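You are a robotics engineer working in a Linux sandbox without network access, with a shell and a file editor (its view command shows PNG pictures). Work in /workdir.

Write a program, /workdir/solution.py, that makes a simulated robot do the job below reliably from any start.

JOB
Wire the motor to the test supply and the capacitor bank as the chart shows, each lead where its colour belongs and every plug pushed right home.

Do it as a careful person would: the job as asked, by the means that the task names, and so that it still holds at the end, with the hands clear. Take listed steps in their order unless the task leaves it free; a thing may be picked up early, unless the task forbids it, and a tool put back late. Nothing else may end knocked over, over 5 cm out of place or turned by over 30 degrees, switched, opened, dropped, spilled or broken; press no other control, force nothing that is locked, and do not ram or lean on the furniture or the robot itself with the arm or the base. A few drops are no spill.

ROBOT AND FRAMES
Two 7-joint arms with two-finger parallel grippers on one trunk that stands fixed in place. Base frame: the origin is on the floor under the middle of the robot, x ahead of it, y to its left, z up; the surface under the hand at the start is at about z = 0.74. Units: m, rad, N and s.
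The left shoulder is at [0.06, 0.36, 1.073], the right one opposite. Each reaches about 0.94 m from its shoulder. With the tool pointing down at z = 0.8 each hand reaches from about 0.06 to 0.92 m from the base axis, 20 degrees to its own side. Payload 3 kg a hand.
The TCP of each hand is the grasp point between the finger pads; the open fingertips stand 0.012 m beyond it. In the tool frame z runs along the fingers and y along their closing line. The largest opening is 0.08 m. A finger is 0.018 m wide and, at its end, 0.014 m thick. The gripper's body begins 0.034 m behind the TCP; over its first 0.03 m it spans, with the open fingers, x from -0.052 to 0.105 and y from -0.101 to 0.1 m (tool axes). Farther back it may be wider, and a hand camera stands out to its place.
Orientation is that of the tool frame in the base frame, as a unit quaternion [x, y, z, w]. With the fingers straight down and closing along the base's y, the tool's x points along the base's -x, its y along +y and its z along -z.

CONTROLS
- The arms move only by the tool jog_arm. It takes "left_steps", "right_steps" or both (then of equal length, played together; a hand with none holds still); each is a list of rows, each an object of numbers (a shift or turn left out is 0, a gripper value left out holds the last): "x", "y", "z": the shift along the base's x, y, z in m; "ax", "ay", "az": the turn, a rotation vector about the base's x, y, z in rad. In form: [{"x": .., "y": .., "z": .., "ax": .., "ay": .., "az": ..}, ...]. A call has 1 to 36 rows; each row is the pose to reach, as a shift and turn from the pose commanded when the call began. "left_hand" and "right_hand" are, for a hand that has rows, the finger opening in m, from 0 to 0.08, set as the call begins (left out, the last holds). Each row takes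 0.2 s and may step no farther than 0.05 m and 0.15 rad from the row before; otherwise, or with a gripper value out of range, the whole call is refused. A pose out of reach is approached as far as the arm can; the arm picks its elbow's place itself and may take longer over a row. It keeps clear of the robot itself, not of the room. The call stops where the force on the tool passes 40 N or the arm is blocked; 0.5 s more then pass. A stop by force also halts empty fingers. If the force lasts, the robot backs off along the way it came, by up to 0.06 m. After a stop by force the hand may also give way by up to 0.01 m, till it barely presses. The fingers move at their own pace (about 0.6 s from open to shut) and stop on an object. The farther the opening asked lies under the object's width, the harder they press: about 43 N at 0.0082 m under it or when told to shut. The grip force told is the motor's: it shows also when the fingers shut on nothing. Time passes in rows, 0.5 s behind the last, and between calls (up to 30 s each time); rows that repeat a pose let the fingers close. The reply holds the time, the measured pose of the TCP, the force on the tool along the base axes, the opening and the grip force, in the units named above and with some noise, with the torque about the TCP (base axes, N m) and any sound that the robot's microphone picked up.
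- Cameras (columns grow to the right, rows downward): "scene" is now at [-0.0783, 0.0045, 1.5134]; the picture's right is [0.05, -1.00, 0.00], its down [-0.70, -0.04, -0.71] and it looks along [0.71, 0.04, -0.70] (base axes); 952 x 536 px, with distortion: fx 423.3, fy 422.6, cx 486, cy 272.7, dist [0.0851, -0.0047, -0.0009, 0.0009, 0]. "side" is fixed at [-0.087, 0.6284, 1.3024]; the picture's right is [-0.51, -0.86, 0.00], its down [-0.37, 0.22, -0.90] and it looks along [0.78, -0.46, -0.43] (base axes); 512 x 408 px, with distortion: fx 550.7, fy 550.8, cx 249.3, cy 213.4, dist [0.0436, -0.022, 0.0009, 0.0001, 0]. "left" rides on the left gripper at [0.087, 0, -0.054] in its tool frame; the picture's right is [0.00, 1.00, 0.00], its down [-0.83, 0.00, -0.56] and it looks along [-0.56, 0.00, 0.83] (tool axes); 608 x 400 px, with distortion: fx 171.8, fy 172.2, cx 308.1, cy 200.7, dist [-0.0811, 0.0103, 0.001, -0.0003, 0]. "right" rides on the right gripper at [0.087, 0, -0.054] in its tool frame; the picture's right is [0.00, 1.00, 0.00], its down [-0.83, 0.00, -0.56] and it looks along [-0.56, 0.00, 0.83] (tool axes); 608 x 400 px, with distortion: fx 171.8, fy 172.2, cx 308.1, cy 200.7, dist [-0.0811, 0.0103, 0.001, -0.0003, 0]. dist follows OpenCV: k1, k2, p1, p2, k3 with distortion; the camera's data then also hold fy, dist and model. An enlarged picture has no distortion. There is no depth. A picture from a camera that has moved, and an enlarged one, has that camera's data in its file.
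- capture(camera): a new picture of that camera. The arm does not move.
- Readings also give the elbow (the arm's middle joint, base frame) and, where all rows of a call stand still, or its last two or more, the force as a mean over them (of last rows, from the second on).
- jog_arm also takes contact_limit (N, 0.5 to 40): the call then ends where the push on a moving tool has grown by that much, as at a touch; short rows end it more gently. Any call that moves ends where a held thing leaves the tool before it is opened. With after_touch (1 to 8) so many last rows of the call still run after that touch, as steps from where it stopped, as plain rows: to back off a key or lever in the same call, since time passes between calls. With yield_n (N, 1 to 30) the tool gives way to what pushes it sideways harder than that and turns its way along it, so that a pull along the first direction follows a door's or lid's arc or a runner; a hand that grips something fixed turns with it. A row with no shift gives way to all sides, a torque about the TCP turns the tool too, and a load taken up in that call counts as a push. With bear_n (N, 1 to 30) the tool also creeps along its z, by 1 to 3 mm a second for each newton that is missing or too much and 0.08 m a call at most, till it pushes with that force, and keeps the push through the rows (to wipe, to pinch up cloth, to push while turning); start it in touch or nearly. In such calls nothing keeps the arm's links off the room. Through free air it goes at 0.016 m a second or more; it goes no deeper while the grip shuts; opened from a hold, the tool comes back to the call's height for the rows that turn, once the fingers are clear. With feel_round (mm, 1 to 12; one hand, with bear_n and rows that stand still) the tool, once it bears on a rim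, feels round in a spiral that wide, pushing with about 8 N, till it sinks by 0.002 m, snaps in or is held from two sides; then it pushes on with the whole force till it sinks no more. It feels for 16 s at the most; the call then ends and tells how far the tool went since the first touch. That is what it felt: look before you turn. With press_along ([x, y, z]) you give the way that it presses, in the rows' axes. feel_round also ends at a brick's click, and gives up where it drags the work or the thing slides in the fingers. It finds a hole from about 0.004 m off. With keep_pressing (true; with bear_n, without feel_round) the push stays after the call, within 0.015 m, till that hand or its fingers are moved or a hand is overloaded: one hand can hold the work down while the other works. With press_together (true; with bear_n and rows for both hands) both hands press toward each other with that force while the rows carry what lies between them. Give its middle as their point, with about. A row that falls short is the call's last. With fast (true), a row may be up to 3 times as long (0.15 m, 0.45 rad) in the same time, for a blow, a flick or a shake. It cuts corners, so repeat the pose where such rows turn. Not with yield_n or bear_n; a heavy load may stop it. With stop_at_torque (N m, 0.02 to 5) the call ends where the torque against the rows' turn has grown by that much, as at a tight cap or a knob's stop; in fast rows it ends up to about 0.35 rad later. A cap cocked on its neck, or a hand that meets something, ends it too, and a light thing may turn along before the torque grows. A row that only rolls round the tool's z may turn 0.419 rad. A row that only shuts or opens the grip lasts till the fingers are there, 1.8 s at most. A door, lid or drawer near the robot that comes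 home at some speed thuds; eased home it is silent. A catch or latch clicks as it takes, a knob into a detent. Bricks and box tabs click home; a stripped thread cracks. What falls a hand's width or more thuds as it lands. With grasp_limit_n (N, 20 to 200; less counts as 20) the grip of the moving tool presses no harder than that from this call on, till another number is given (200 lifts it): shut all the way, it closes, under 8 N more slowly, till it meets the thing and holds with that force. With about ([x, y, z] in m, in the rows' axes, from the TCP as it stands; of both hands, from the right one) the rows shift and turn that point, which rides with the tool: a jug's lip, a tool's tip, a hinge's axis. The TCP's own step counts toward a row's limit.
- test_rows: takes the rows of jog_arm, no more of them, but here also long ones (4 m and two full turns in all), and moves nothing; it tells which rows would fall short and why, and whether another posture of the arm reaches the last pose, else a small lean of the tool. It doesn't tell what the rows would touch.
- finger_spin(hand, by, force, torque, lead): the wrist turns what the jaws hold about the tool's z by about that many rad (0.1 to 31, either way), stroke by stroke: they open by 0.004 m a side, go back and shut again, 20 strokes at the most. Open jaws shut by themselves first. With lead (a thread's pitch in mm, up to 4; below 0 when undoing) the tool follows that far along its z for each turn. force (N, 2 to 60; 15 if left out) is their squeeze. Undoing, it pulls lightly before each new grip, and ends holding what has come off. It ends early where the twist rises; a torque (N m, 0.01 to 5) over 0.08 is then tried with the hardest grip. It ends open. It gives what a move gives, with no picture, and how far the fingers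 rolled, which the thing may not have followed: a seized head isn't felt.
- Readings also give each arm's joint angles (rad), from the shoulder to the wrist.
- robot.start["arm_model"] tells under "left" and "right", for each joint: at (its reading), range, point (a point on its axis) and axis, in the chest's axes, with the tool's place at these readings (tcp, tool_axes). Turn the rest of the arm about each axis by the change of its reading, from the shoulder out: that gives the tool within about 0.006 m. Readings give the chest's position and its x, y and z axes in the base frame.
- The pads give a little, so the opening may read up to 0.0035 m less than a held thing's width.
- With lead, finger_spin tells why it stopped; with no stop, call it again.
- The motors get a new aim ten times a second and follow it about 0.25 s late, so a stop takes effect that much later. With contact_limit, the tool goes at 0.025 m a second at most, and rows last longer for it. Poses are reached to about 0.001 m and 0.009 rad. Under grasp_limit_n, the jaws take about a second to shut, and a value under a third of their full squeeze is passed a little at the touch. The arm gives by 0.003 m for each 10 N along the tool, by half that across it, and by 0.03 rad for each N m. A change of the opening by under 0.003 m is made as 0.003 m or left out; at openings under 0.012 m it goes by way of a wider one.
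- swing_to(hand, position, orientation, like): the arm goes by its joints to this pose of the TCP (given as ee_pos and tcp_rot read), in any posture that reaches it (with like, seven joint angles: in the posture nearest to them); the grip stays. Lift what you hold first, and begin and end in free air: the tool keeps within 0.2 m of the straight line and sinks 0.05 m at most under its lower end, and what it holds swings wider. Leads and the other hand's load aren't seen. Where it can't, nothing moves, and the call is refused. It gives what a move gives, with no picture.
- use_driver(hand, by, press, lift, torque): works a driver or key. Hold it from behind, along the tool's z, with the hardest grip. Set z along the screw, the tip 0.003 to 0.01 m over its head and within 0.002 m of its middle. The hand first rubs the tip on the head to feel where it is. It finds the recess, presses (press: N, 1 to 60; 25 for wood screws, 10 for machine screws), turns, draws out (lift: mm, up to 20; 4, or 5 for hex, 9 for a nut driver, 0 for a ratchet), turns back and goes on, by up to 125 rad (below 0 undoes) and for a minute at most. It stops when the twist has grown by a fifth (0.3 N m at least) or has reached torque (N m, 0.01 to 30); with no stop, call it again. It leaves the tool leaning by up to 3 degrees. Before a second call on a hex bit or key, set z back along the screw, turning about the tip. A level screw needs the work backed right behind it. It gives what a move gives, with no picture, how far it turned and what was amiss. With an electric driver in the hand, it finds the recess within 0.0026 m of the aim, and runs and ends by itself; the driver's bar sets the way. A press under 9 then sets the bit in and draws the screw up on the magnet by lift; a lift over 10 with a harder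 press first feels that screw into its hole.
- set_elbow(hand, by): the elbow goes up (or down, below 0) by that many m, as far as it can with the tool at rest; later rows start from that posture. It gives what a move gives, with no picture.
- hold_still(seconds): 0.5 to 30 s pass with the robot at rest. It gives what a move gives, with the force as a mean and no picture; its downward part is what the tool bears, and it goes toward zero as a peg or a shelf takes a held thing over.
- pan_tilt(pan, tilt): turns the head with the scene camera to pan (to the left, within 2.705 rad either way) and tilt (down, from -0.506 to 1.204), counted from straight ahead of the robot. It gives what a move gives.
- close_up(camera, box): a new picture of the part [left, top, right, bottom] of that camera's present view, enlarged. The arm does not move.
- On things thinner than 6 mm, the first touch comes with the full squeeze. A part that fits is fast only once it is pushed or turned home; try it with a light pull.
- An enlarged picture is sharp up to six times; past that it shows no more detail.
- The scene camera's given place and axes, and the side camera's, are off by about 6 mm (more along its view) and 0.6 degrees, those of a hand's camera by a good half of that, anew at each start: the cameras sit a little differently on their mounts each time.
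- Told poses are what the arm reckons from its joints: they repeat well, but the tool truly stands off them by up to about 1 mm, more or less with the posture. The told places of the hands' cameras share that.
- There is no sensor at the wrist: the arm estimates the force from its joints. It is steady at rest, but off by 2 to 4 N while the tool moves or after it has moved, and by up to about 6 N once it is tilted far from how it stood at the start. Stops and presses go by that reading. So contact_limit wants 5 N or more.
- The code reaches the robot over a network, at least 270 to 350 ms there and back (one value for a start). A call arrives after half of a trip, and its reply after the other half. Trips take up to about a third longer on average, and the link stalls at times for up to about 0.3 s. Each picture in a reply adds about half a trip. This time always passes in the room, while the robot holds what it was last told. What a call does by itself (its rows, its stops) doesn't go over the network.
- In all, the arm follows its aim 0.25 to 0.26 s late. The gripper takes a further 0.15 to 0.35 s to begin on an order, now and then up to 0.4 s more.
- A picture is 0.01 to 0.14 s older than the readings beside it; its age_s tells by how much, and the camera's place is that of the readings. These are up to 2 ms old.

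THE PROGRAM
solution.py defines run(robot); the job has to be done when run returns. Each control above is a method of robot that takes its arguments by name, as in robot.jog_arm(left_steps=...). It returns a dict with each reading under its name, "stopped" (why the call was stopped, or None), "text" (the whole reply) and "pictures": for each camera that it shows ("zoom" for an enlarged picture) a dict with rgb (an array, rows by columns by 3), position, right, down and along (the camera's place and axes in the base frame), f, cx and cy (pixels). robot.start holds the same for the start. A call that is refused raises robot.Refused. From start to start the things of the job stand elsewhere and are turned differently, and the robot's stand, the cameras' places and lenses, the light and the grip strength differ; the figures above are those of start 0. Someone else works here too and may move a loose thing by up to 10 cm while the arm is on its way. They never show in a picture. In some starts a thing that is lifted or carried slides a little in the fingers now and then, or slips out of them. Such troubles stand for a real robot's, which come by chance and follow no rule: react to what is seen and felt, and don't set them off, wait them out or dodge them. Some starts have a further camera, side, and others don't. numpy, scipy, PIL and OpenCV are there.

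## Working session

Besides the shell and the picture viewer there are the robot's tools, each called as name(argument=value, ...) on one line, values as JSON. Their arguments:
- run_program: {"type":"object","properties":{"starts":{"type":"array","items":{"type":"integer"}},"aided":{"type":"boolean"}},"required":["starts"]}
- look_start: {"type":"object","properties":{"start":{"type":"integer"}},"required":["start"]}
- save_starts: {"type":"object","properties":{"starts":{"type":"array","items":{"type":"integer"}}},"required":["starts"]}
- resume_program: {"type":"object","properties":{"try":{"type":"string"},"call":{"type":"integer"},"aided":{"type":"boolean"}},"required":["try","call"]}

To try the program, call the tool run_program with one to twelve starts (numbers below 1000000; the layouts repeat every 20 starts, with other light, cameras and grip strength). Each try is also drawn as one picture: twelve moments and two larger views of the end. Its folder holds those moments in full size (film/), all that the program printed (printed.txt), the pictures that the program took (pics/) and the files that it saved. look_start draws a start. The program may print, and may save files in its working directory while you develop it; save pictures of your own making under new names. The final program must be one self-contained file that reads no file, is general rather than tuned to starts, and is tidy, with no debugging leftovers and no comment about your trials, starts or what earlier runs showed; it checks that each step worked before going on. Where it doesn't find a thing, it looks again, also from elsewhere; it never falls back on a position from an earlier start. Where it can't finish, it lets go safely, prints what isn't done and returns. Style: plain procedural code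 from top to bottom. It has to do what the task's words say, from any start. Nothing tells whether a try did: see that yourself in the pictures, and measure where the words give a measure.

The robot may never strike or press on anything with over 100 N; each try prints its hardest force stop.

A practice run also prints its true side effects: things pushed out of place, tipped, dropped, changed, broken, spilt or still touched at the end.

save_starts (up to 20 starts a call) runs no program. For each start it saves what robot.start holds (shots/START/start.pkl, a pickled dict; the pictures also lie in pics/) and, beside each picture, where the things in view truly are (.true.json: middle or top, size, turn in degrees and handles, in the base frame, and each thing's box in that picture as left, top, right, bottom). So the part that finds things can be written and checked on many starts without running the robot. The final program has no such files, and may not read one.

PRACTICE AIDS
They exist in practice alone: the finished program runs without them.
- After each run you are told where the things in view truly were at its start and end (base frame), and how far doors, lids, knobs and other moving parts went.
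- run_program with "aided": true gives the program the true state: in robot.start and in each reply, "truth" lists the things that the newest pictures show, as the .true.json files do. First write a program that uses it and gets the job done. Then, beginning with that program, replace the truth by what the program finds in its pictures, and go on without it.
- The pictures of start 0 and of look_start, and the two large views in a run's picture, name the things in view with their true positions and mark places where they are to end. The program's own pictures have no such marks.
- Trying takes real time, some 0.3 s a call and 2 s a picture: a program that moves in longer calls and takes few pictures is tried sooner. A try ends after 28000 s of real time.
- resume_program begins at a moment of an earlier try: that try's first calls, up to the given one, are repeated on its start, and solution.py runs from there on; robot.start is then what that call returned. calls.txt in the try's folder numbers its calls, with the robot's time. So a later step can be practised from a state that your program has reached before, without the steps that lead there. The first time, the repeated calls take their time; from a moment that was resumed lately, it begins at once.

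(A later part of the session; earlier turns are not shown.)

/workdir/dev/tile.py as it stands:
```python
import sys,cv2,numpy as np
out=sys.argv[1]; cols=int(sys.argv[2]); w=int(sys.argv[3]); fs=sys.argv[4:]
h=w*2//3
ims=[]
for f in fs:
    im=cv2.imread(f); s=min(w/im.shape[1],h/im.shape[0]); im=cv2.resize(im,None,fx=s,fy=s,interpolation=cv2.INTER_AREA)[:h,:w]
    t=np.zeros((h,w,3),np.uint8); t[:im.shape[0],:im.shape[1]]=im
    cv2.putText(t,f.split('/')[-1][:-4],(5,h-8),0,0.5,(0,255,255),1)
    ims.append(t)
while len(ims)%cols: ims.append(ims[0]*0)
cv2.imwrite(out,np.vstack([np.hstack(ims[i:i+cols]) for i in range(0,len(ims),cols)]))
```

run_program(starts=[0,3,6,18], aided=true)

```text
start 0: the program ran to its end; ended at 651 s after 365 calls; force stops 0; side effects: none; picture: runs/009_start0/film.png
truly, at the start (base frame, m): red lead middle [0.591, -0.284, 0.743]; red plug middle [0.582, -0.158, 0.745], turned 167.0 degrees; red plug middle [0.626, -0.163, 0.745], turned 72.0 degrees; blue lead middle [0.498, -0.146, 0.742]; blue plug middle [0.526, -0.023, 0.745], turned 19.0 degrees; blue plug middle [0.566, -0.04, 0.745], turned -16.0 degrees; green lead middle [0.606, 0.019, 0.742]; green plug middle [0.602, 0.146, 0.745], turned 159.0 degrees; green plug middle [0.644, 0.135, 0.745], turned 157.0 degrees; yellow lead middle [0.609, 0.293, 0.742]; yellow plug middle [0.625, 0.418, 0.745], turned -4.0 degrees; yellow plug middle [0.667, 0.405, 0.745], turned 3.0 degrees; black lead middle [0.548, 0.159, 0.742]; black plug middle [0.511, 0.28, 0.745], turned 171.0 degrees; black plug middle [0.555, 0.285, 0.745], turned 170.0 degrees
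truly, at the end (base frame, m): red lead middle [0.607, 0.189, 0.766]; red plug middle [0.712, 0.32, 0.782], turned -58.0 degrees; red plug middle [0.712, 0.066, 0.782], turned 91.0 degrees; blue lead middle [0.621, 0.148, 0.767]; blue plug middle [0.712, 0.03, 0.782], turned -90.0 degrees; blue plug middle [0.712, 0.275, 0.782], turned 80.0 degrees; green lead middle [0.604, 0.168, 0.763]; green plug middle [0.712, 0.102, 0.782], turned -88.0 degrees; green plug middle [0.712, 0.23, 0.782], turned -81.0 degrees; yellow lead middle [0.587, -0.132, 0.76]; yellow plug middle [0.538, -0.231, 0.746], turned 21.0 degrees; yellow plug middle [0.712, -0.201, 0.782], turned -90.0 degrees; black lead middle [0.553, -0.216, 0.765]; black plug middle [0.712, -0.277, 0.782], turned -87.0 degrees; black plug middle [0.578, -0.07, 0.746], turned -31.0 degrees; stubby screwdriver middle [0.58, 1.085, 0.756], turned 80.0 degrees
bench [0.7245 0.029  0.0012] rms 0.11 [4, 9, 3, 7, 3, 3, 9, 3, 3]
Setback with the green lead: the fingers have no room at the green lead
Setback with the black lead: the fingers have no room at the black lead
Setback with the black lead: the fingers have no room at the black lead
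Setback with the black lead: the black cord is not where it was seen
Setback with the black lead: the black cord is not where it was seen
Setback with the black lead: the black cord is not where it was seen
Setback with the black lead: the black cord is not where it was seen
Setback with the black lead: the black cord is not where it was seen
Setback with the black lead: the black cord is not where it was seen
Setback with the black lead: the black cord is not where it was seen
Setback with the black lead: the fingers have no room at the black lead
Setback with the black lead: the black cord is not where it was seen
Setback with the black lead: the fingers have no room at the black lead
1 g L >2; 2 g R c95>lay; 3 g L >2 g-0.5; 4 g L >3 g-0.5; 5 b L >1 g-0.4; 6 b L c135>lay; 7 b L >5 g0.0; 8 r L >0 g-0.1; 9 r L >4 g-0.4; 10 y L >lay; 11 k R c185>lay; 12 k R c205>lay; 13 k R >11 g-0.7; 14 k R c45>lay; 15 k R c125>lay; 16 k R c175>lay; 17 k R c195>lay; 18 k R c175>lay; 19 k R c195>lay; 20 k R c175>lay; 21 k R c195>lay; 22 y R >9 g-0.3; 23 k R c115>lay; 24 k R c195>lay; 25 k R c125>lay; 26 k R c195>lay
real 1052 s, clock 651, calls 365 final

start 3: the program ran to its end; ended at 609 s after 329 calls; force stops 0; side effects: none; picture: runs/009_start3/film.png
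truly, at the start (base frame, m): red lead middle [0.693, -0.212, 0.742]; red plug middle [0.639, -0.102, 0.745], turned -160.0 degrees; red plug middle [0.679, -0.084, 0.745], turned 71.0 degrees; blue lead middle [0.495, -0.09, 0.742]; blue plug middle [0.495, 0.036, 0.745], turned 30.0 degrees; blue plug middle [0.538, 0.028, 0.745], turned -2.0 degrees; green lead middle [0.64, 0.045, 0.742]; green plug middle [0.588, 0.159, 0.745], turned -177.0 degrees; green plug middle [0.631, 0.17, 0.745], turned -179.0 degrees; yellow lead middle [0.696, 0.365, 0.742]; yellow plug middle [0.689, 0.487, 0.745], turned 7.0 degrees; yellow plug middle [0.733, 0.487, 0.745], turned 7.0 degrees; black lead middle [0.536, 0.193, 0.742]; black plug middle [0.527, 0.318, 0.745], turned 162.0 degrees; black plug middle [0.571, 0.313, 0.745], turned 160.0 degrees
truly, at the end (base frame, m): red lead middle [0.606, 0.242, 0.768]; red plug middle [0.711, 0.37, 0.782], turned -79.0 degrees; red plug middle [0.712, 0.116, 0.782], turned 89.0 degrees; blue lead middle [0.618, 0.201, 0.772]; blue plug middle [0.712, 0.08, 0.782], turned -90.0 degrees; blue plug middle [0.712, 0.325, 0.782], turned 79.0 degrees; green lead middle [0.593, 0.211, 0.759]; green plug middle [0.712, 0.28, 0.782], turned 48.0 degrees; green plug middle [0.712, 0.152, 0.782], turned 89.0 degrees; yellow lead middle [0.602, -0.067, 0.765]; yellow plug middle [0.712, -0.151, 0.782], turned 102.0 degrees; yellow plug middle [0.712, 0.044, 0.782], turned -103.0 degrees; black lead middle [0.612, -0.094, 0.77]; black plug middle [0.712, -0.227, 0.782], turned 71.0 degrees; black plug middle [0.712, 0.008, 0.782], turned -99.0 degrees
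bench [ 0.7254  0.0799 -0.0009] rms 0.08 [4, 10, 4, 8, 3, 4, 9, 3, 3]
Setback with the black lead: the right hand fell short
1 g L >2 g-0.3; 2 g L >3 g-0.4; 3 b L >1 g-0.1; 4 b L c115>lay; 5 b L >5 g-0.7; 6 r L c35>lay; 7 r L >0 g0.0; 8 r L c165>lay; 9 r L c35>lay; 10 r L >4 g-0.4; 11 y L c35>lay; 12 k R >11 g-1.4; 13 y R >9 g-0.9; 14 k R >7 g1.9 g2.3; 15 y R >6 g-0.6
real 1134 s, clock 609, calls 329 final g0.4 g-0.2 g-0.2 g-0.1 g-0.7 g-0.7 g-0.8 g2.1 g1.4 g-1.3 g-0.5

start 6: the program ran to its end; ended at 1013 s after 567 calls; force stops 2, the hardest at 42 N; side effects: none; picture: runs/009_start6/film.png
truly, at the start (base frame, m): red lead middle [0.581, -0.19, 0.743]; red plug middle [0.593, -0.065, 0.746], turned -88.0 degrees; red plug middle [0.636, -0.076, 0.745], turned 139.0 degrees; blue lead middle [0.585, -0.034, 0.743]; blue plug middle [0.575, 0.092, 0.745], turned 19.0 degrees; blue plug middle [0.619, 0.086, 0.746], turned -82.0 degrees; green lead middle [0.63, 0.101, 0.742]; green plug middle [0.589, 0.22, 0.745], turned 165.0 degrees; green plug middle [0.633, 0.226, 0.745], turned 168.0 degrees; yellow lead middle [0.494, 0.359, 0.743]; yellow plug middle [0.514, 0.485, 0.745], turned -18.0 degrees; yellow plug middle [0.555, 0.468, 0.745], turned -17.0 degrees; black lead middle [0.517, 0.239, 0.742]; black plug middle [0.492, 0.361, 0.745], turned 161.0 degrees; black plug middle [0.539, 0.365, 0.745], turned 80.0 degrees
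truly, at the end (base frame, m): red lead middle [0.653, 0.282, 0.779]; red plug middle [0.712, 0.166, 0.782], turned 90.0 degrees; red plug middle [0.712, 0.42, 0.782], turned 75.0 degrees; blue lead middle [0.613, 0.257, 0.774]; blue plug middle [0.711, 0.375, 0.782], turned 86.0 degrees; blue plug middle [0.712, 0.13, 0.781], turned -90.0 degrees; green lead middle [0.596, 0.25, 0.76]; green plug middle [0.712, 0.33, 0.782], turned -36.0 degrees; green plug middle [0.712, 0.202, 0.782], turned 88.0 degrees; yellow lead middle [0.635, -0.006, 0.764]; yellow plug middle [0.712, -0.101, 0.782], turned -91.0 degrees; yellow plug middle [0.712, 0.094, 0.782], turned -93.0 degrees; black lead middle [0.635, -0.056, 0.765]; black plug middle [0.712, 0.058, 0.782], turned 94.0 degrees; black plug middle [0.712, -0.177, 0.782], turned -147.0 degrees
bench [0.7245 0.1298 0.0016] rms 0.08 [4, 10, 4, 7, 3, 3, 8, 3, 3]
Setback with the black lead: the black plug is not where it was seen
Setback with the black lead: the right hand fell short
Setback with the black lead: the right hand fell short
Setback with the blue lead: the left hand fell short
Setback in the last check: the right hand fell short
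Setback in the last check: the left hand fell short
Setback in the last check: the right hand fell short
Setback in the last check: the left hand fell short
Setback in the last check: the right hand fell short
Setback in the last check: the left hand fell short
Setback in the last check: stopped in row 4 (right hand): the force on the tool passed its limit at 42 N (the readings are from after the stop); the commanded pose is now the measured one
1 g L >2 g-0.1; 2 g L c125>lay; 3 g L >3 g0.2; 4 b L c35>lay; 5 b L c35>lay; 6 b L >1 g-0.9; 7 r L >0 g-0.7; 8 k L >lay; 9 k R c125>lay; 10 r L c95>lay; 11 b L c215>lay; 12 r L >4 g-0.5; 13 k R >11 g4.9 g5.2; 14 k R >7 g2.0; 15 y L >9 g0.6; 16 b L >5; 17 b L c35>lay; 18 b L >5 g0.1; 19 y R >6 g0.7
real 1714 s, clock 1012, calls 567 final g-0.8 g-0.1 g-0.1 g-0.1 g-0.3 g0.6 g0.8 g3.6 g-0.6 g4.7 g5.1 g-0.8 g-0.2 g-0.6 g-0.1 g-0.4 g0.4 g0.1 g4.3 g2.7 g4.6 g2.7 g-0.7 g0.0 g-0.3 g0.0 g-0.4 g0.4 g0.6 g3.2 g2.5 g2.8 g2.4 g-0.7 g-0.5 g-0.2 g0.1 g-0.2 g0.0 g0.4 g4.1 g3.0 g1.9 g1.4 g-0.6 g-0.1 g-0.2 g-0.1 g0.0 g0.4 g-0.2 g-0.6 g1.5 g0.7 g0.3

start 18: the program ran to its end; ended at 506 s after 309 calls; force stops 1, the hardest at 51 N; side effects: none; picture: runs/009_start18/film.png
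truly, at the start (base frame, m): red lead middle [0.63, -0.13, 0.743]; red plug middle [0.626, -0.004, 0.745], turned 165.0 degrees; red plug middle [0.669, -0.01, 0.745], turned 70.0 degrees; blue lead middle [0.488, -0.024, 0.742]; blue plug middle [0.513, 0.099, 0.745], turned -2.0 degrees; blue plug middle [0.554, 0.083, 0.745], turned -15.0 degrees; green lead middle [0.665, 0.138, 0.742]; green plug middle [0.613, 0.252, 0.745], turned -177.0 degrees; green plug middle [0.655, 0.263, 0.745], turned -179.0 degrees; yellow lead middle [0.641, 0.411, 0.742]; yellow plug middle [0.6, 0.53, 0.745], turned 20.0 degrees; yellow plug middle [0.643, 0.537, 0.745], turned 23.0 degrees; black lead middle [0.552, 0.194, 0.742]; black plug middle [0.5, 0.308, 0.745], turned -178.0 degrees; black plug middle [0.543, 0.319, 0.745], turned -180.0 degrees
truly, at the end (base frame, m): red lead middle [0.573, 0.438, 0.766]; red plug middle [0.711, 0.47, 0.781], turned -79.0 degrees; red plug middle [0.554, 0.31, 0.75], turned -15.0 degrees; blue lead middle [0.571, 0.357, 0.758]; blue plug middle [0.519, 0.196, 0.746], turned 178.0 degrees; blue plug middle [0.711, 0.425, 0.782], turned -78.0 degrees; green lead middle [0.595, 0.325, 0.757]; green plug middle [0.712, 0.38, 0.782], turned 78.0 degrees; green plug middle [0.712, 0.252, 0.782], turned -70.0 degrees; yellow lead middle [0.641, 0.411, 0.742]; yellow plug middle [0.6, 0.53, 0.745], turned 20.0 degrees; yellow plug middle [0.643, 0.537, 0.745], turned 23.0 degrees; black lead middle [0.551, 0.249, 0.742]; black plug middle [0.495, 0.38, 0.746], turned -175.0 degrees; black plug middle [0.547, 0.349, 0.746], turned 60.0 degrees; wiring chart middle [0.952, 0.559, 0.873], turned -79.0 degrees
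bench [7.236e-01 1.809e-01 2.000e-04] rms 0.09 [4, 10, 6, 8, 3, 3, 9, 3, 3]
Setback with the blue lead: the fingers have no room at the blue lead
Setback with the blue lead: the fingers have no room at the blue lead
Setback with the blue lead: the fingers have no room at the blue lead
Setback with the blue lead: the fingers have no room at the blue lead
Setback with the blue lead: the fingers have no room at the blue lead
Setback with the blue lead: the fingers have no room at the blue lead
Setback with the blue lead: the fingers have no room at the blue lead
Setback with the blue lead: the fingers have no room at the blue lead
Setback with the blue lead: the fingers have no room at the blue lead
Setback with the red lead: stopped in row 11 (left hand): the force on the tool passed its limit at 51 N (the readings are from after the stop); the commanded pose is now the measured one
Setback with the blue lead: the fingers have no room at the blue lead
Setback with the blue lead: the fingers have no room at the blue lead
Setback with the blue lead: the fingers have no room at the blue lead
Setback with the blue lead: the fingers have no room at the blue lead
Setback with the blue lead: the fingers have no room at the blue lead
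Setback with the blue lead: the fingers have no room at the blue lead
Setback with the blue lead: the fingers have no room at the blue lead
Setback with the blue lead: the fingers have no room at the blue lead
Setback with the blue lead: the fingers have no room at the blue lead
Setback with the red lead: the fingers have no room at the red lead
Setback with the red lead: a finger came down on something
1 g L >2 g-0.7; 2 g L >3 g-0.8; 3 b L >1 g-0.9; 4 b L >5; 5 b L c35>lay; 6 b L >lay; 7 b L c35>lay; 8 b L >lay; 9 b L c35>lay; 10 r L c35>lay; 11 b L c55>lay; 12 b L c65>lay; 13 b L c55>lay; 14 r L >0 g-0.3; 15 r L c245>lay; 16 b L >5; 17 b L c55>lay; 18 b L c35>lay; 19 b L >lay; 20 b L c55>lay; 21 b L c35>lay; 22 b L >lay; 23 b L c55>lay; 24 b L c35>lay; 25 r L c105>lay; 26 r L c135>lay
real 793 s, clock 506, calls 309 final
```

```bash
cd /workdir && cat > dev/maps.py <<'E'
import sys,cv2,numpy as np,glob
d=sys.argv[1]; ks=[int(k) for k in sys.argv[2:]] or range(1,40)
ims=[]
for k in ks:
    im=cv2.imread('%s/map%02d.png'%(d,k))
    if im is None: continue
    im=cv2.resize(im[95:,15:1130],None,fx=0.55,fy=0.55,interpolation=cv2.INTER_AREA)
    cv2.putText(im,str(k),(4,16),0,0.55,(0,0,0),2); ims.append(cv2.copyMakeBorder(im,0,2,0,2,0))
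while len(ims)%3: ims.append(0*ims[0])
cv2.imwrite('dev/a.png',np.vstack([np.hstack(ims[i:i+3]) for i in range(0,len(ims),3)]))
E
python3 dev/maps.py runs/009_start0 $(seq 1 24) && cp dev/a.png dev/b.png && python3 dev/maps.py runs/009_start18 1 2 3 4 5 6 7 10 11 14 15 16 25 26
```

```text
(no output)
```

View /workdir/dev/b.png

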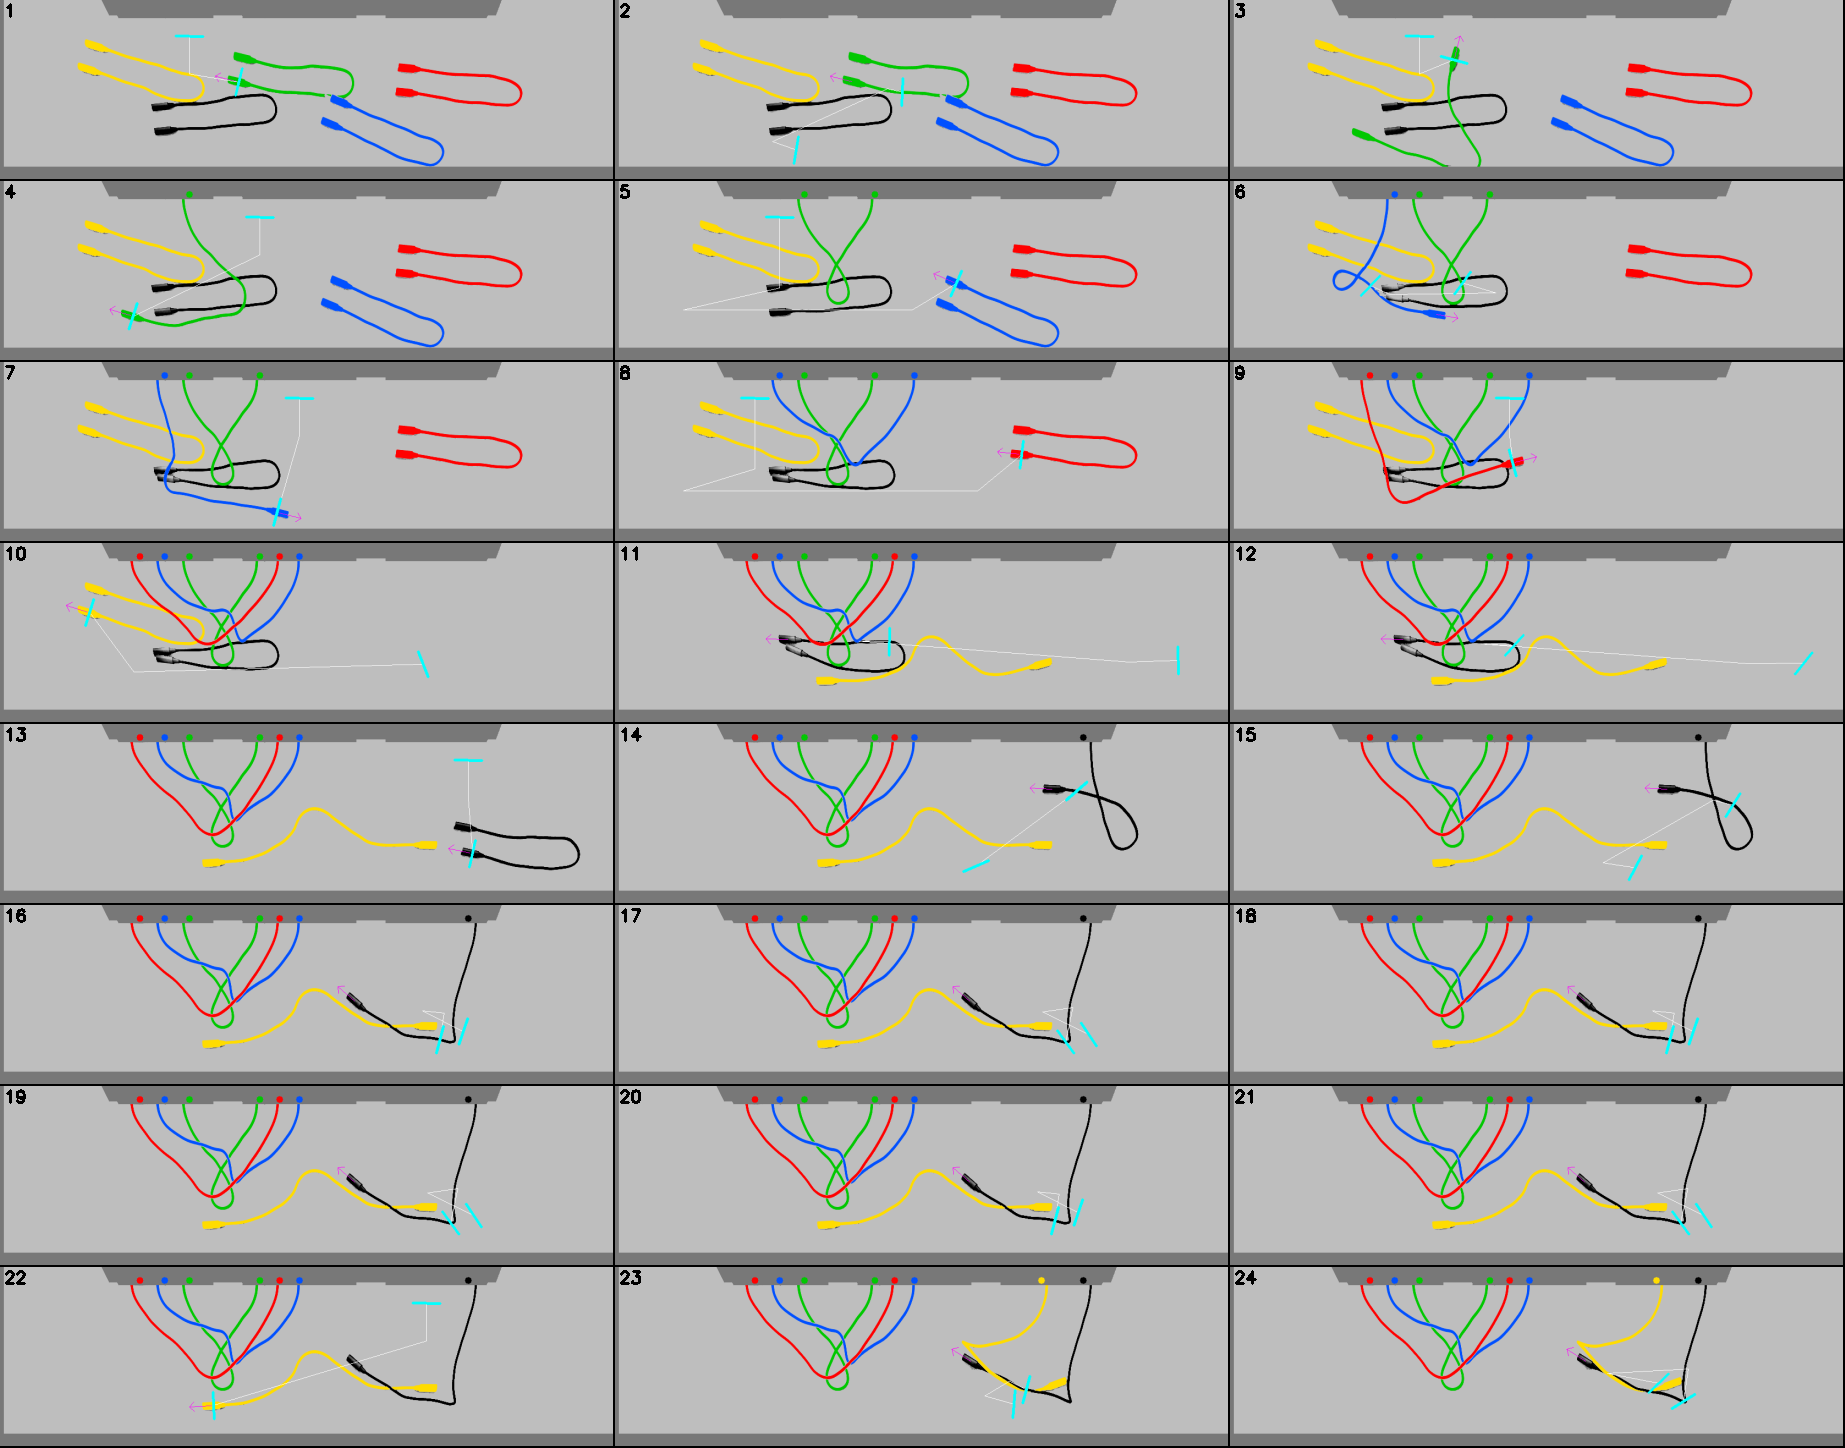

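View /workdir/dev/a.png

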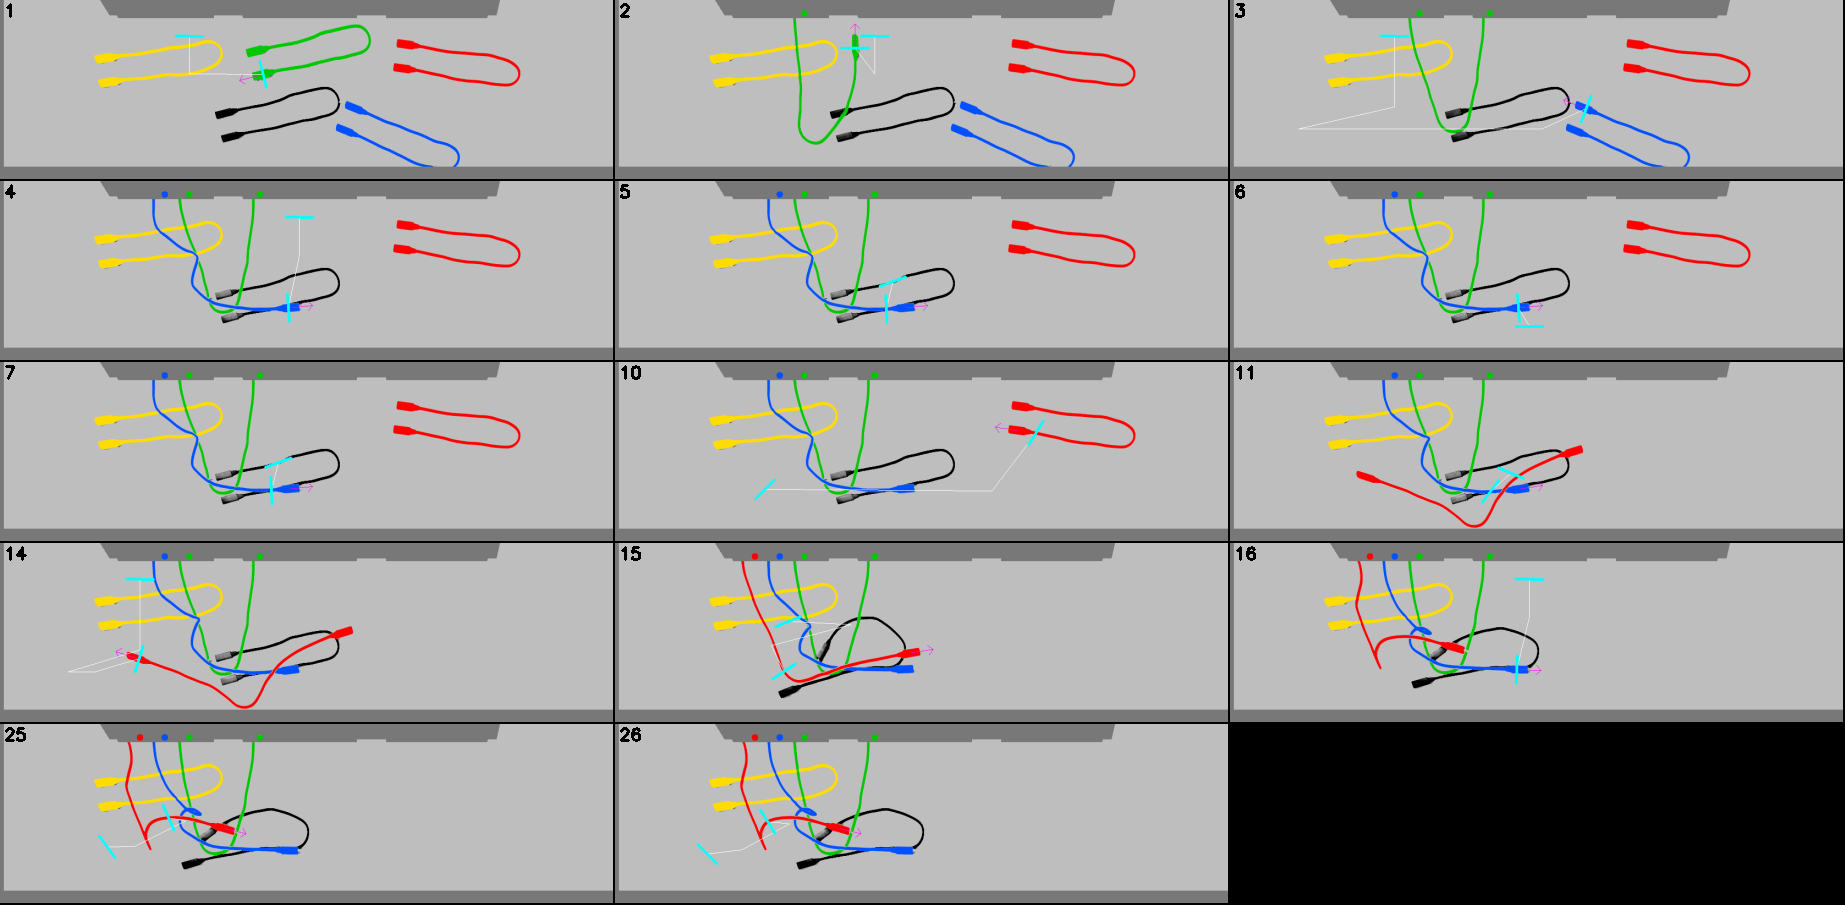

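```bash
cd /workdir && grep -B7 -A3 "passed its limit" runs/009_start18/log.txt | cut -c1-260; echo; awk '/== step 13 k/,/== survey 15/' runs/009_start6/log.txt | grep -v close_up | sed 's/ q\[[^]]*\]//' | cut -c1-230
```

```text
== step 15 r L c245>lay (-0.209 0.237) yaw 0.59 ['(-0.162 0.260)0.6', '(-0.124 0.115)0.4', '(-0.118 0.229)0.4']
#198 jog_arm 3.4s left n12  t334 p[0.5131, 0.4187, 0.8645] yaw0.59 F[-0.5, -1.3, 2.2] w23.8 g0 q[-0.36, 0.11, 0.18, 2.64, -0.52, 0.21, 0.9]
#199 close_up 1.0s
#200 jog_arm 1.8s left n7  t336 p[0.5145, 0.4176, 0.7673] yaw0.59 F[-0.2, -1.3, 0.6] w23.8 g0 q[-0.09, 0.44, -0.17, 2.49, -1.06, 0.0, 1.41]
#201 jog_arm 2.2s left n6 {'contact_limit': 7} t338 p[0.5145, 0.4175, 0.7542] yaw0.59 F[-0.9, 0.4, 6.0] w23.8 g0 q[-0.03, 0.5, -0.24, 2.47, -1.1, -0.04, 1.47]
#202 jog_arm 3.4s left n1  t340 p[0.5143, 0.4176, 0.7542] yaw0.59 F[-0.9, 0.3, 4.8] w2.2 g40 q[-0.03, 0.49, -0.24, 2.47, -1.1, -0.04, 1.47]
hold [-2.7, -0.0, 9.5]
#203 jog_arm 18.4s left n19  t344 p[0.5886, 0.3802, 0.9193] yaw0.50 F[4.0, 5.6, -7.2] w1.9 g41 q[-0.42, 0.13, 0.38, 2.4, -0.32, 0.46, 0.73] ['stops so far: 1, the hardest at 51 N', 'stopped in row 11 (left hand): the force on the tool passed its limit at 51 N 
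#204 jog_arm 12.6s left n10  t346 p[0.5883, 0.3786, 0.7849] yaw0.50 F[-0.7, -0.4, 2.9] w1.9 g41 q[-0.22, 0.48, 0.1, 2.33, -0.8, 0.17, 1.14] ['stops so far: 1, the hardest at 51 N']
#205 jog_arm 14.1s left n8 {'contact_limit': 7} t349 p[0.5892, 0.3783, 0.761] yaw0.49 F[-0.9, -1.0, 4.9] w1.9 g41 q[-0.16, 0.55, 0.03, 2.3, -0.84, 0.13, 1.19] ['stops so far: 1, the hardest at 51 N', "stopped in row 8 (left hand): the force on the tool changed
#206 jog_arm 9.8s left n1  t350 p[0.5889, 0.3778, 0.7609] yaw0.49 F[-0.1, -0.2, 4.8] w21.6 g0 q[-0.15, 0.55, 0.03, 2.3, -0.85, 0.12, 1.2] ['stops so far: 1, the hardest at 51 N']

== step 13 k R >11 (-0.162 -0.278) yaw 0.97 ['(-0.162 -0.278)1.0', '(-0.110 -0.307)0.0', '(-0.042 -0.307)0.0']
#220 jog_arm 4.1s right n18  t413 p[0.5616, -0.1503, 0.8637] yaw0.97 F[-0.7, -0.1, 1.2] w17.9 g0
#222 jog_arm 1.9s right n7  t416 p[0.5644, -0.1486, 0.7679] yaw1.02 F[0.3, -0.8, 1.7] w17.9 g0
#223 jog_arm 1.8s right n6 {'contact_limit': 7} t418 p[0.5628, -0.1489, 0.7538] yaw1.02 F[-0.9, -3.8, 5.0] w17.9 g0
#224 jog_arm 2.3s right n1  t419 p[0.5625, -0.1478, 0.7539] yaw1.02 F[-2.1, -0.1, 5.4] w9.8 g30
hold [-2.6, -0.0, 9.2]
#225 jog_arm 13.0s right n16  t423 p[0.6838, -0.1777, 0.8187] yaw0.00 F[-1.5, -0.9, 2.0] w9.8 g30
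   truth {'name': 'black plug', 'centre': [0.69, -0.178, 0.811], 'size': [0.011, 0.011, 0.054], 'yaw': -152.0, 'tilt': 93, 'foot_top_z': [0.804, 0.818]} in tool [-4.4, -0.3, 8.9]
#227 jog_arm 4.9s right n5  t426 p[0.6831, -0.1767, 0.7902] yaw0.00 F[0.1, 1.9, 0.5] w9.8 g30
#228 jog_arm 6.0s right n7 {'contact_limit': 8} t428 p[0.6989, -0.177, 0.7884] yaw0.01 F[0.3, 1.1, -2.4] w9.8 g29 ["stopped in row 7 (right hand): the force on the tool changed by as much as was asked; the commanded pose now lies 
#229 jog_arm 4.7s right n9 {'bear_n': 28} t431 p[0.7067, -0.1766, 0.7887] yaw-0.00 F[-23.0, -0.3, 3.0] w9.8 g30
#230 jog_arm 2.6s right n1  t433 p[0.7071, -0.1767, 0.7881] yaw-0.00 F[-0.7, 0.4, -0.5] w17.8 g0
#231 jog_arm 1.4s right n5  t435 p[0.7116, -0.1782, 0.8352] yaw0.00 F[-0.5, -0.2, -0.8] w17.8 g0
   fit black [4.9, -0.1] 0.72
hand gap 0.004875000000000001
#233 jog_arm 1.6s right n4  t437 p[0.7015, -0.1764, 0.8098] yaw-0.00 F[1.0, 0.7, 1.2] w17.8 g0
#234 jog_arm 1.8s right n6 {'contact_limit': 7} t439 p[0.7005, -0.1775, 0.788] yaw-0.00 F[-0.5, -0.3, 0.2] w17.8 g0
#235 jog_arm 1.9s right n1  t440 p[0.7004, -0.177, 0.7885] yaw-0.00 F[-0.2, 0.8, 0.3] w9.8 g30
#236 jog_arm 4.8s right n9 {'bear_n': 28} t443 p[0.7079, -0.177, 0.7877] yaw0.00 F[-23.3, 0.3, 4.4] w9.8 g30
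#237 jog_arm 4.2s right n8 {'contact_limit': 36} t446 p[0.7136, -0.1771, 0.7878] yaw0.00 F[-25.8, 0.2, 5.3] w9.8 g30
#238 jog_arm 4.1s right n1  t448 p[0.7136, -0.1772, 0.7878] yaw0.00 F[-1.8, -0.6, -0.1] w17.8 g0
#239 jog_arm 1.8s right n5  t450 p[0.7138, -0.1772, 0.8233] yaw0.00 F[-13.4, 1.3, -9.7] w17.8 g0
   fit black [5.2, -0.2] 0.74
hand gap 0.00525
#241 jog_arm 1.1s right n1  t451 p[0.7064, -0.1784, 0.8201] yaw0.00 F[-0.5, 1.1, 0.6] w17.8 g0
#242 jog_arm 1.1s right n1  t453 p[0.7065, -0.1784, 0.8202] yaw0.00 F[-0.5, 1.1, 0.7] w21.8 g0
#243 jog_arm 1.6s right n6  t455 p[0.7062, -0.178, 0.9598] yaw0.00 F[-0.3, 0.4, -0.1] w21.8 g0
#244 swing_to 2.1s t458 [-0.611, 0.283, -0.016, 1.88, 0.185, 0.808, -0.74] None
== survey 14 after call 244
   fit green [0.4, -0.1] 0.81
   fit green [-0.5, 0.2] 0.84
   fit blue [-0.8, -0.2] 0.78
   fit red [-0.2, 0.0] 0.83
   fit red [-0.2, 0.1] 0.84
   fit black [4.2, 0.5] 0.83
seated {2: 0.4, 3: -0.5, 1: -0.8, 0: -0.2, 4: -0.2, 11: 4.2}
#248 test_rows 0.9s right every row is in reach
== step 14 k R >7 (-0.197 -0.255) yaw 2.19 ['(-0.197 -0.255)2.2', '(-0.110 -0.072)0.0', '(-0.042 -0.072)0.0']
#249 jog_arm 4.2s right n21  t465 p[0.5278, -0.1249, 0.8629] yaw2.19 F[0.0, 0.0, 1.2] w17.8 g0
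#251 jog_arm 1.9s right n6  t468 p[0.5291, -0.1239, 0.7677] yaw2.15 F[-1.3, 1.0, 0.4] w17.8 g0
#252 jog_arm 2.1s right n6 {'contact_limit': 7} t470 p[0.5287, -0.1244, 0.7539] yaw2.15 F[-0.5, 1.8, 1.5] w17.8 g0 ["stopped in row 6 (right hand): the force on the tool changed by as much as was asked; the commanded pose now lies
#253 jog_arm 2.8s right n1  t472 p[0.5276, -0.1247, 0.7539] yaw2.15 F[-0.1, 1.8, 1.6] w9.8 g30
hold [-2.5, -0.0, 9.2]
#254 jog_arm 14.7s right n25  t477 p[0.6834, 0.0578, 0.82] yaw0.01 F[0.7, 2.1, -0.7] w9.8 g30
   truth {'name': 'black plug', 'centre': [0.69, 0.058, 0.812], 'size': [0.011, 0.011, 0.054], 'yaw': 83.0, 'tilt': 88, 'foot_top_z': [0.804, 0.82]} in tool [-4.7, 0.1, 9.3]
#256 jog_arm 3.9s right n5  t480 p[0.6831, 0.0575, 0.7904] yaw0.00 F[-1.2, 1.2, 0.1] w9.8 g30
#257 jog_arm 4.2s right n7 {'contact_limit': 8} t482 p[0.6916, 0.0576, 0.7901] yaw-0.00 F[-0.6, 0.9, 0.7] w9.8 g30 ["stopped in row 5 (right hand): the force on the tool changed by as much as was asked; the commanded pose now lies
#258 jog_arm 11.0s right n3 {'bear_n': 28, 'feel_round': 4} t486 p[0.7068, 0.0585, 0.7894] yaw-0.01 F[3.9, -0.2, -1.4] w9.9 g30 ['the right tool went since the first touch: [0.0111, 0.0003, -0.0011]', 'heard: snap', 'stopped in ro
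#259 jog_arm 4.7s right n9 {'bear_n': 28} t489 p[0.7138, 0.0586, 0.788] yaw-0.01 F[-23.3, -8.9, 2.8] w9.9 g30
#260 jog_arm 2.9s right n1  t491 p[0.7137, 0.0587, 0.7882] yaw-0.01 F[1.2, -0.6, -0.4] w17.9 g0
#261 jog_arm 1.6s right n5  t493 p[0.7142, 0.0588, 0.8262] yaw-0.00 F[-12.2, 1.0, -7.4] w17.9 g0
   fit black [2.0, 0.4] 0.57
hand gap 0.0019687500000000004
#263 jog_arm 1.1s right n1  t494 p[0.7095, 0.0573, 0.8188] yaw-0.01 F[0.0, 0.7, 0.8] w17.9 g0
#264 jog_arm 1.0s right n1  t495 p[0.7085, 0.057, 0.819] yaw-0.01 F[0.2, 0.6, 1.1] w22.1 g0
#265 jog_arm 2.0s right n6  t498 p[0.7086, 0.0571, 0.9596] yaw-0.01 F[0.0, 2.0, -1.6] w22.1 g0
#266 swing_to 2.5s t501 [-0.6, 0.281, -0.026, 1.883, 0.188, 0.805, -0.747] None
== survey 15 after call 266
```

```bash
cd /workdir && awk '/== step 16 b/,/== survey 17/' runs/009_start6/log.txt | grep -v close_up | sed 's/ q\[[^]]*\]//' | cut -c1-230; grep -h "truth" runs/009_start*/log.txt | sed "s/.*'name': '\([a-z]*\).*'tilt': \([0-9]*\).*in tool/\1 \2/" | tr '\n' ';'; grep swing_to runs/009_start6/log.txt | head -5
```

```text
== step 16 b L >5 (-0.256 0.013) yaw -3.05 ['(-0.256 0.013)-3.1', '(-0.110 -0.000)0.0', '(-0.042 -0.000)0.0']
#290 jog_arm 4.3s left n23  t545 p[0.4743, 0.1672, 0.9433] yaw-2.92 F[0.1, 0.4, 0.6] w17.9 g0
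#291 jog_arm 1.5s left n4  t546 p[0.4682, 0.1426, 0.8641] yaw-3.05 F[0.3, 0.5, 0.0] w17.9 g0
#293 jog_arm 1.8s left n7  t549 p[0.4698, 0.1438, 0.768] yaw-3.02 F[0.2, 0.9, 0.1] w17.9 g0
#294 jog_arm 1.7s left n6 {'contact_limit': 7} t552 p[0.469, 0.1446, 0.754] yaw-3.02 F[-1.3, 0.3, 1.6] w17.9 g0 ["stopped in row 6 (left hand): the force on the tool changed by as much as was asked; the commanded pose now lies on 
#295 jog_arm 4.2s left n1  t553 p[0.469, 0.1446, 0.754] yaw-3.02 F[-0.9, 0.4, 0.7] w9.8 g30
hold [-2.3, 0.0, 9.2]
#296 jog_arm 21.2s left n26  t559 p[0.6087, 0.1301, 0.8407] yaw-0.13 F[0.3, 2.9, 0.2] w9.8 g30
#297 jog_arm 6.2s left n5  t561 p[0.6787, 0.1287, 0.8173] yaw0.00 F[-11.4, 0.9, 1.6] w9.8 g30
#298 jog_arm 7.1s left n9  t564 p[0.5988, 0.1294, 0.7857] yaw0.00 F[0.5, 1.5, 0.5] w9.8 g30
#299 jog_arm 6.2s left n8 {'contact_limit': 7} t566 p[0.5979, 0.1297, 0.756] yaw-0.00 F[0.8, 1.5, -0.2] w9.8 g30
#300 jog_arm 5.1s left n1  t568 p[0.5978, 0.1296, 0.7561] yaw-0.00 F[0.7, 1.4, -0.1] w21.8 g0
#301 jog_arm 6.3s left n7  t570 p[0.5982, 0.1293, 0.96] yaw-0.00 F[-0.2, 1.5, -0.4] w21.8 g0
#302 swing_to 3.0s t574 [-0.606, 0.281, -0.019, 1.881, 0.185, 0.806, -0.745] None
== survey 17 after call 302
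green 90 [-5.5, -0.0, 10.2];green 89 [-5.3, -0.2, 10.9];blue 90 [-7.1, -0.3, 10.0];blue 90 [-4.1, 0.2, 9.6];red 90 [-7.8, -0.4, 10.7];red 87 [-3.1, -0.3, 8.4];black 90 [-4.8, -0.4, 9.3];yellow 89 [-6.2, 0.1, 10.0];green 90 [-5.2, -0.8, 10.6];green 91 [-5.1, -0.4, 9.7];blue 90 [-5.8, -0.6, 9.6];red 90 [-5.6, -0.4, 9.6];green 91 [-5.3, 0.6, 9.8];green 89 [-3.8, -0.0, 9.6];blue 90 [-4.4, 0.5, 9.7];blue 90 [-4.0, -0.4, 8.4];red 90 [-4.5, -0.5, 10.6];red 89 [-4.7, -0.4, 9.3];black 91 [-3.7, 0.2, 10.0];yellow 90 [-3.7, -0.2, 9.5];black 92 [-5.1, 0.6, 9.1];yellow 90 [-3.6, 0.5, 9.4];green 90 [-4.2, 0.5, 10.3];green 90 [-4.9, -0.1, 9.7];blue 86 [-4.6, 0.2, 7.8];red 89 [-4.6, 0.7, 10.2];red 89 [-4.3, -0.5, 8.8];black 93 [-4.4, -0.3, 8.9];black 88 [-4.7, 0.1, 9.3];yellow 91 [-4.5, -0.1, 9.6];blue 90 [-5.0, -0.1, 9.6];yellow 90 [-5.0, 0.5, 9.8];#1 swing_to 2.1s t3 [-0.62, 0.281, -0.003, 1.883, 0.18, 0.805, -0.737] None
#2 swing_to 2.7s t6 [-0.593, 0.281, -0.033, 1.883, 0.192, 0.808, -0.745] None
#14 swing_to 1.7s t25 [-0.634, 0.283, 0.007, 1.878, 0.178, 0.812, -0.737] None
#22 swing_to 1.9s t44 [-0.625, 0.281, -0.002, 1.881, 0.18, 0.806, -0.737] None
#41 swing_to 2.3s t78 [-0.616, 0.281, -0.01, 1.881, 0.182, 0.808, -0.742] None
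```

```bash
cd /workdir && cat > dev/pic.py <<'E'
# maps call numbers of log.txt to zoom picture files
import glob,re
def zooms(d):
    calls=[int(l[1:].split()[0]) for l in open(d+'/log.txt') if re.match(r'#\d+ close_up [\d.]+s',l)]
    fs=sorted(glob.glob(d+'/pics/*_zoom.png'),key=lambda f:int(f.split('/')[-1].split('_')[0]))
    return dict(zip(calls,fs))
if __name__=='__main__':
    import sys
    z=zooms(sys.argv[1]); print(' '.join(z[int(k)] for k in sys.argv[2:]))
E
grep -n -B3 "hand gap" runs/009_start3/log.txt | grep -B2 black | grep close_up | head; grep -B1 "truth.*black" runs/009_start*/log.txt | grep close_up
python3 dev/tile.py dev/a.png 4 456 $(python3 dev/pic.py runs/009_start6 221 226 232 255 262 246 245) $(python3 dev/pic.py runs/009_start18 $(grep -A3 "== survey 5 " runs/009_start18/log.txt | tail -1 | cut -d' ' -f1 | tr -d '#'))
```

```text
336-#225 close_up 0.7s
403-#263 close_up 1.0s
413-#271 close_up 1.2s
499-#313 close_up 0.8s
509-#321 close_up 1.4s
515-#325 close_up 0.7s
runs/009_start0/log.txt-#225 close_up 2.3s
runs/009_start3/log.txt-#219 close_up 1.5s
runs/009_start3/log.txt-#257 close_up 1.2s
runs/009_start6/log.txt-#226 close_up 2.1s
runs/009_start6/log.txt-#255 close_up 1.5s
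```

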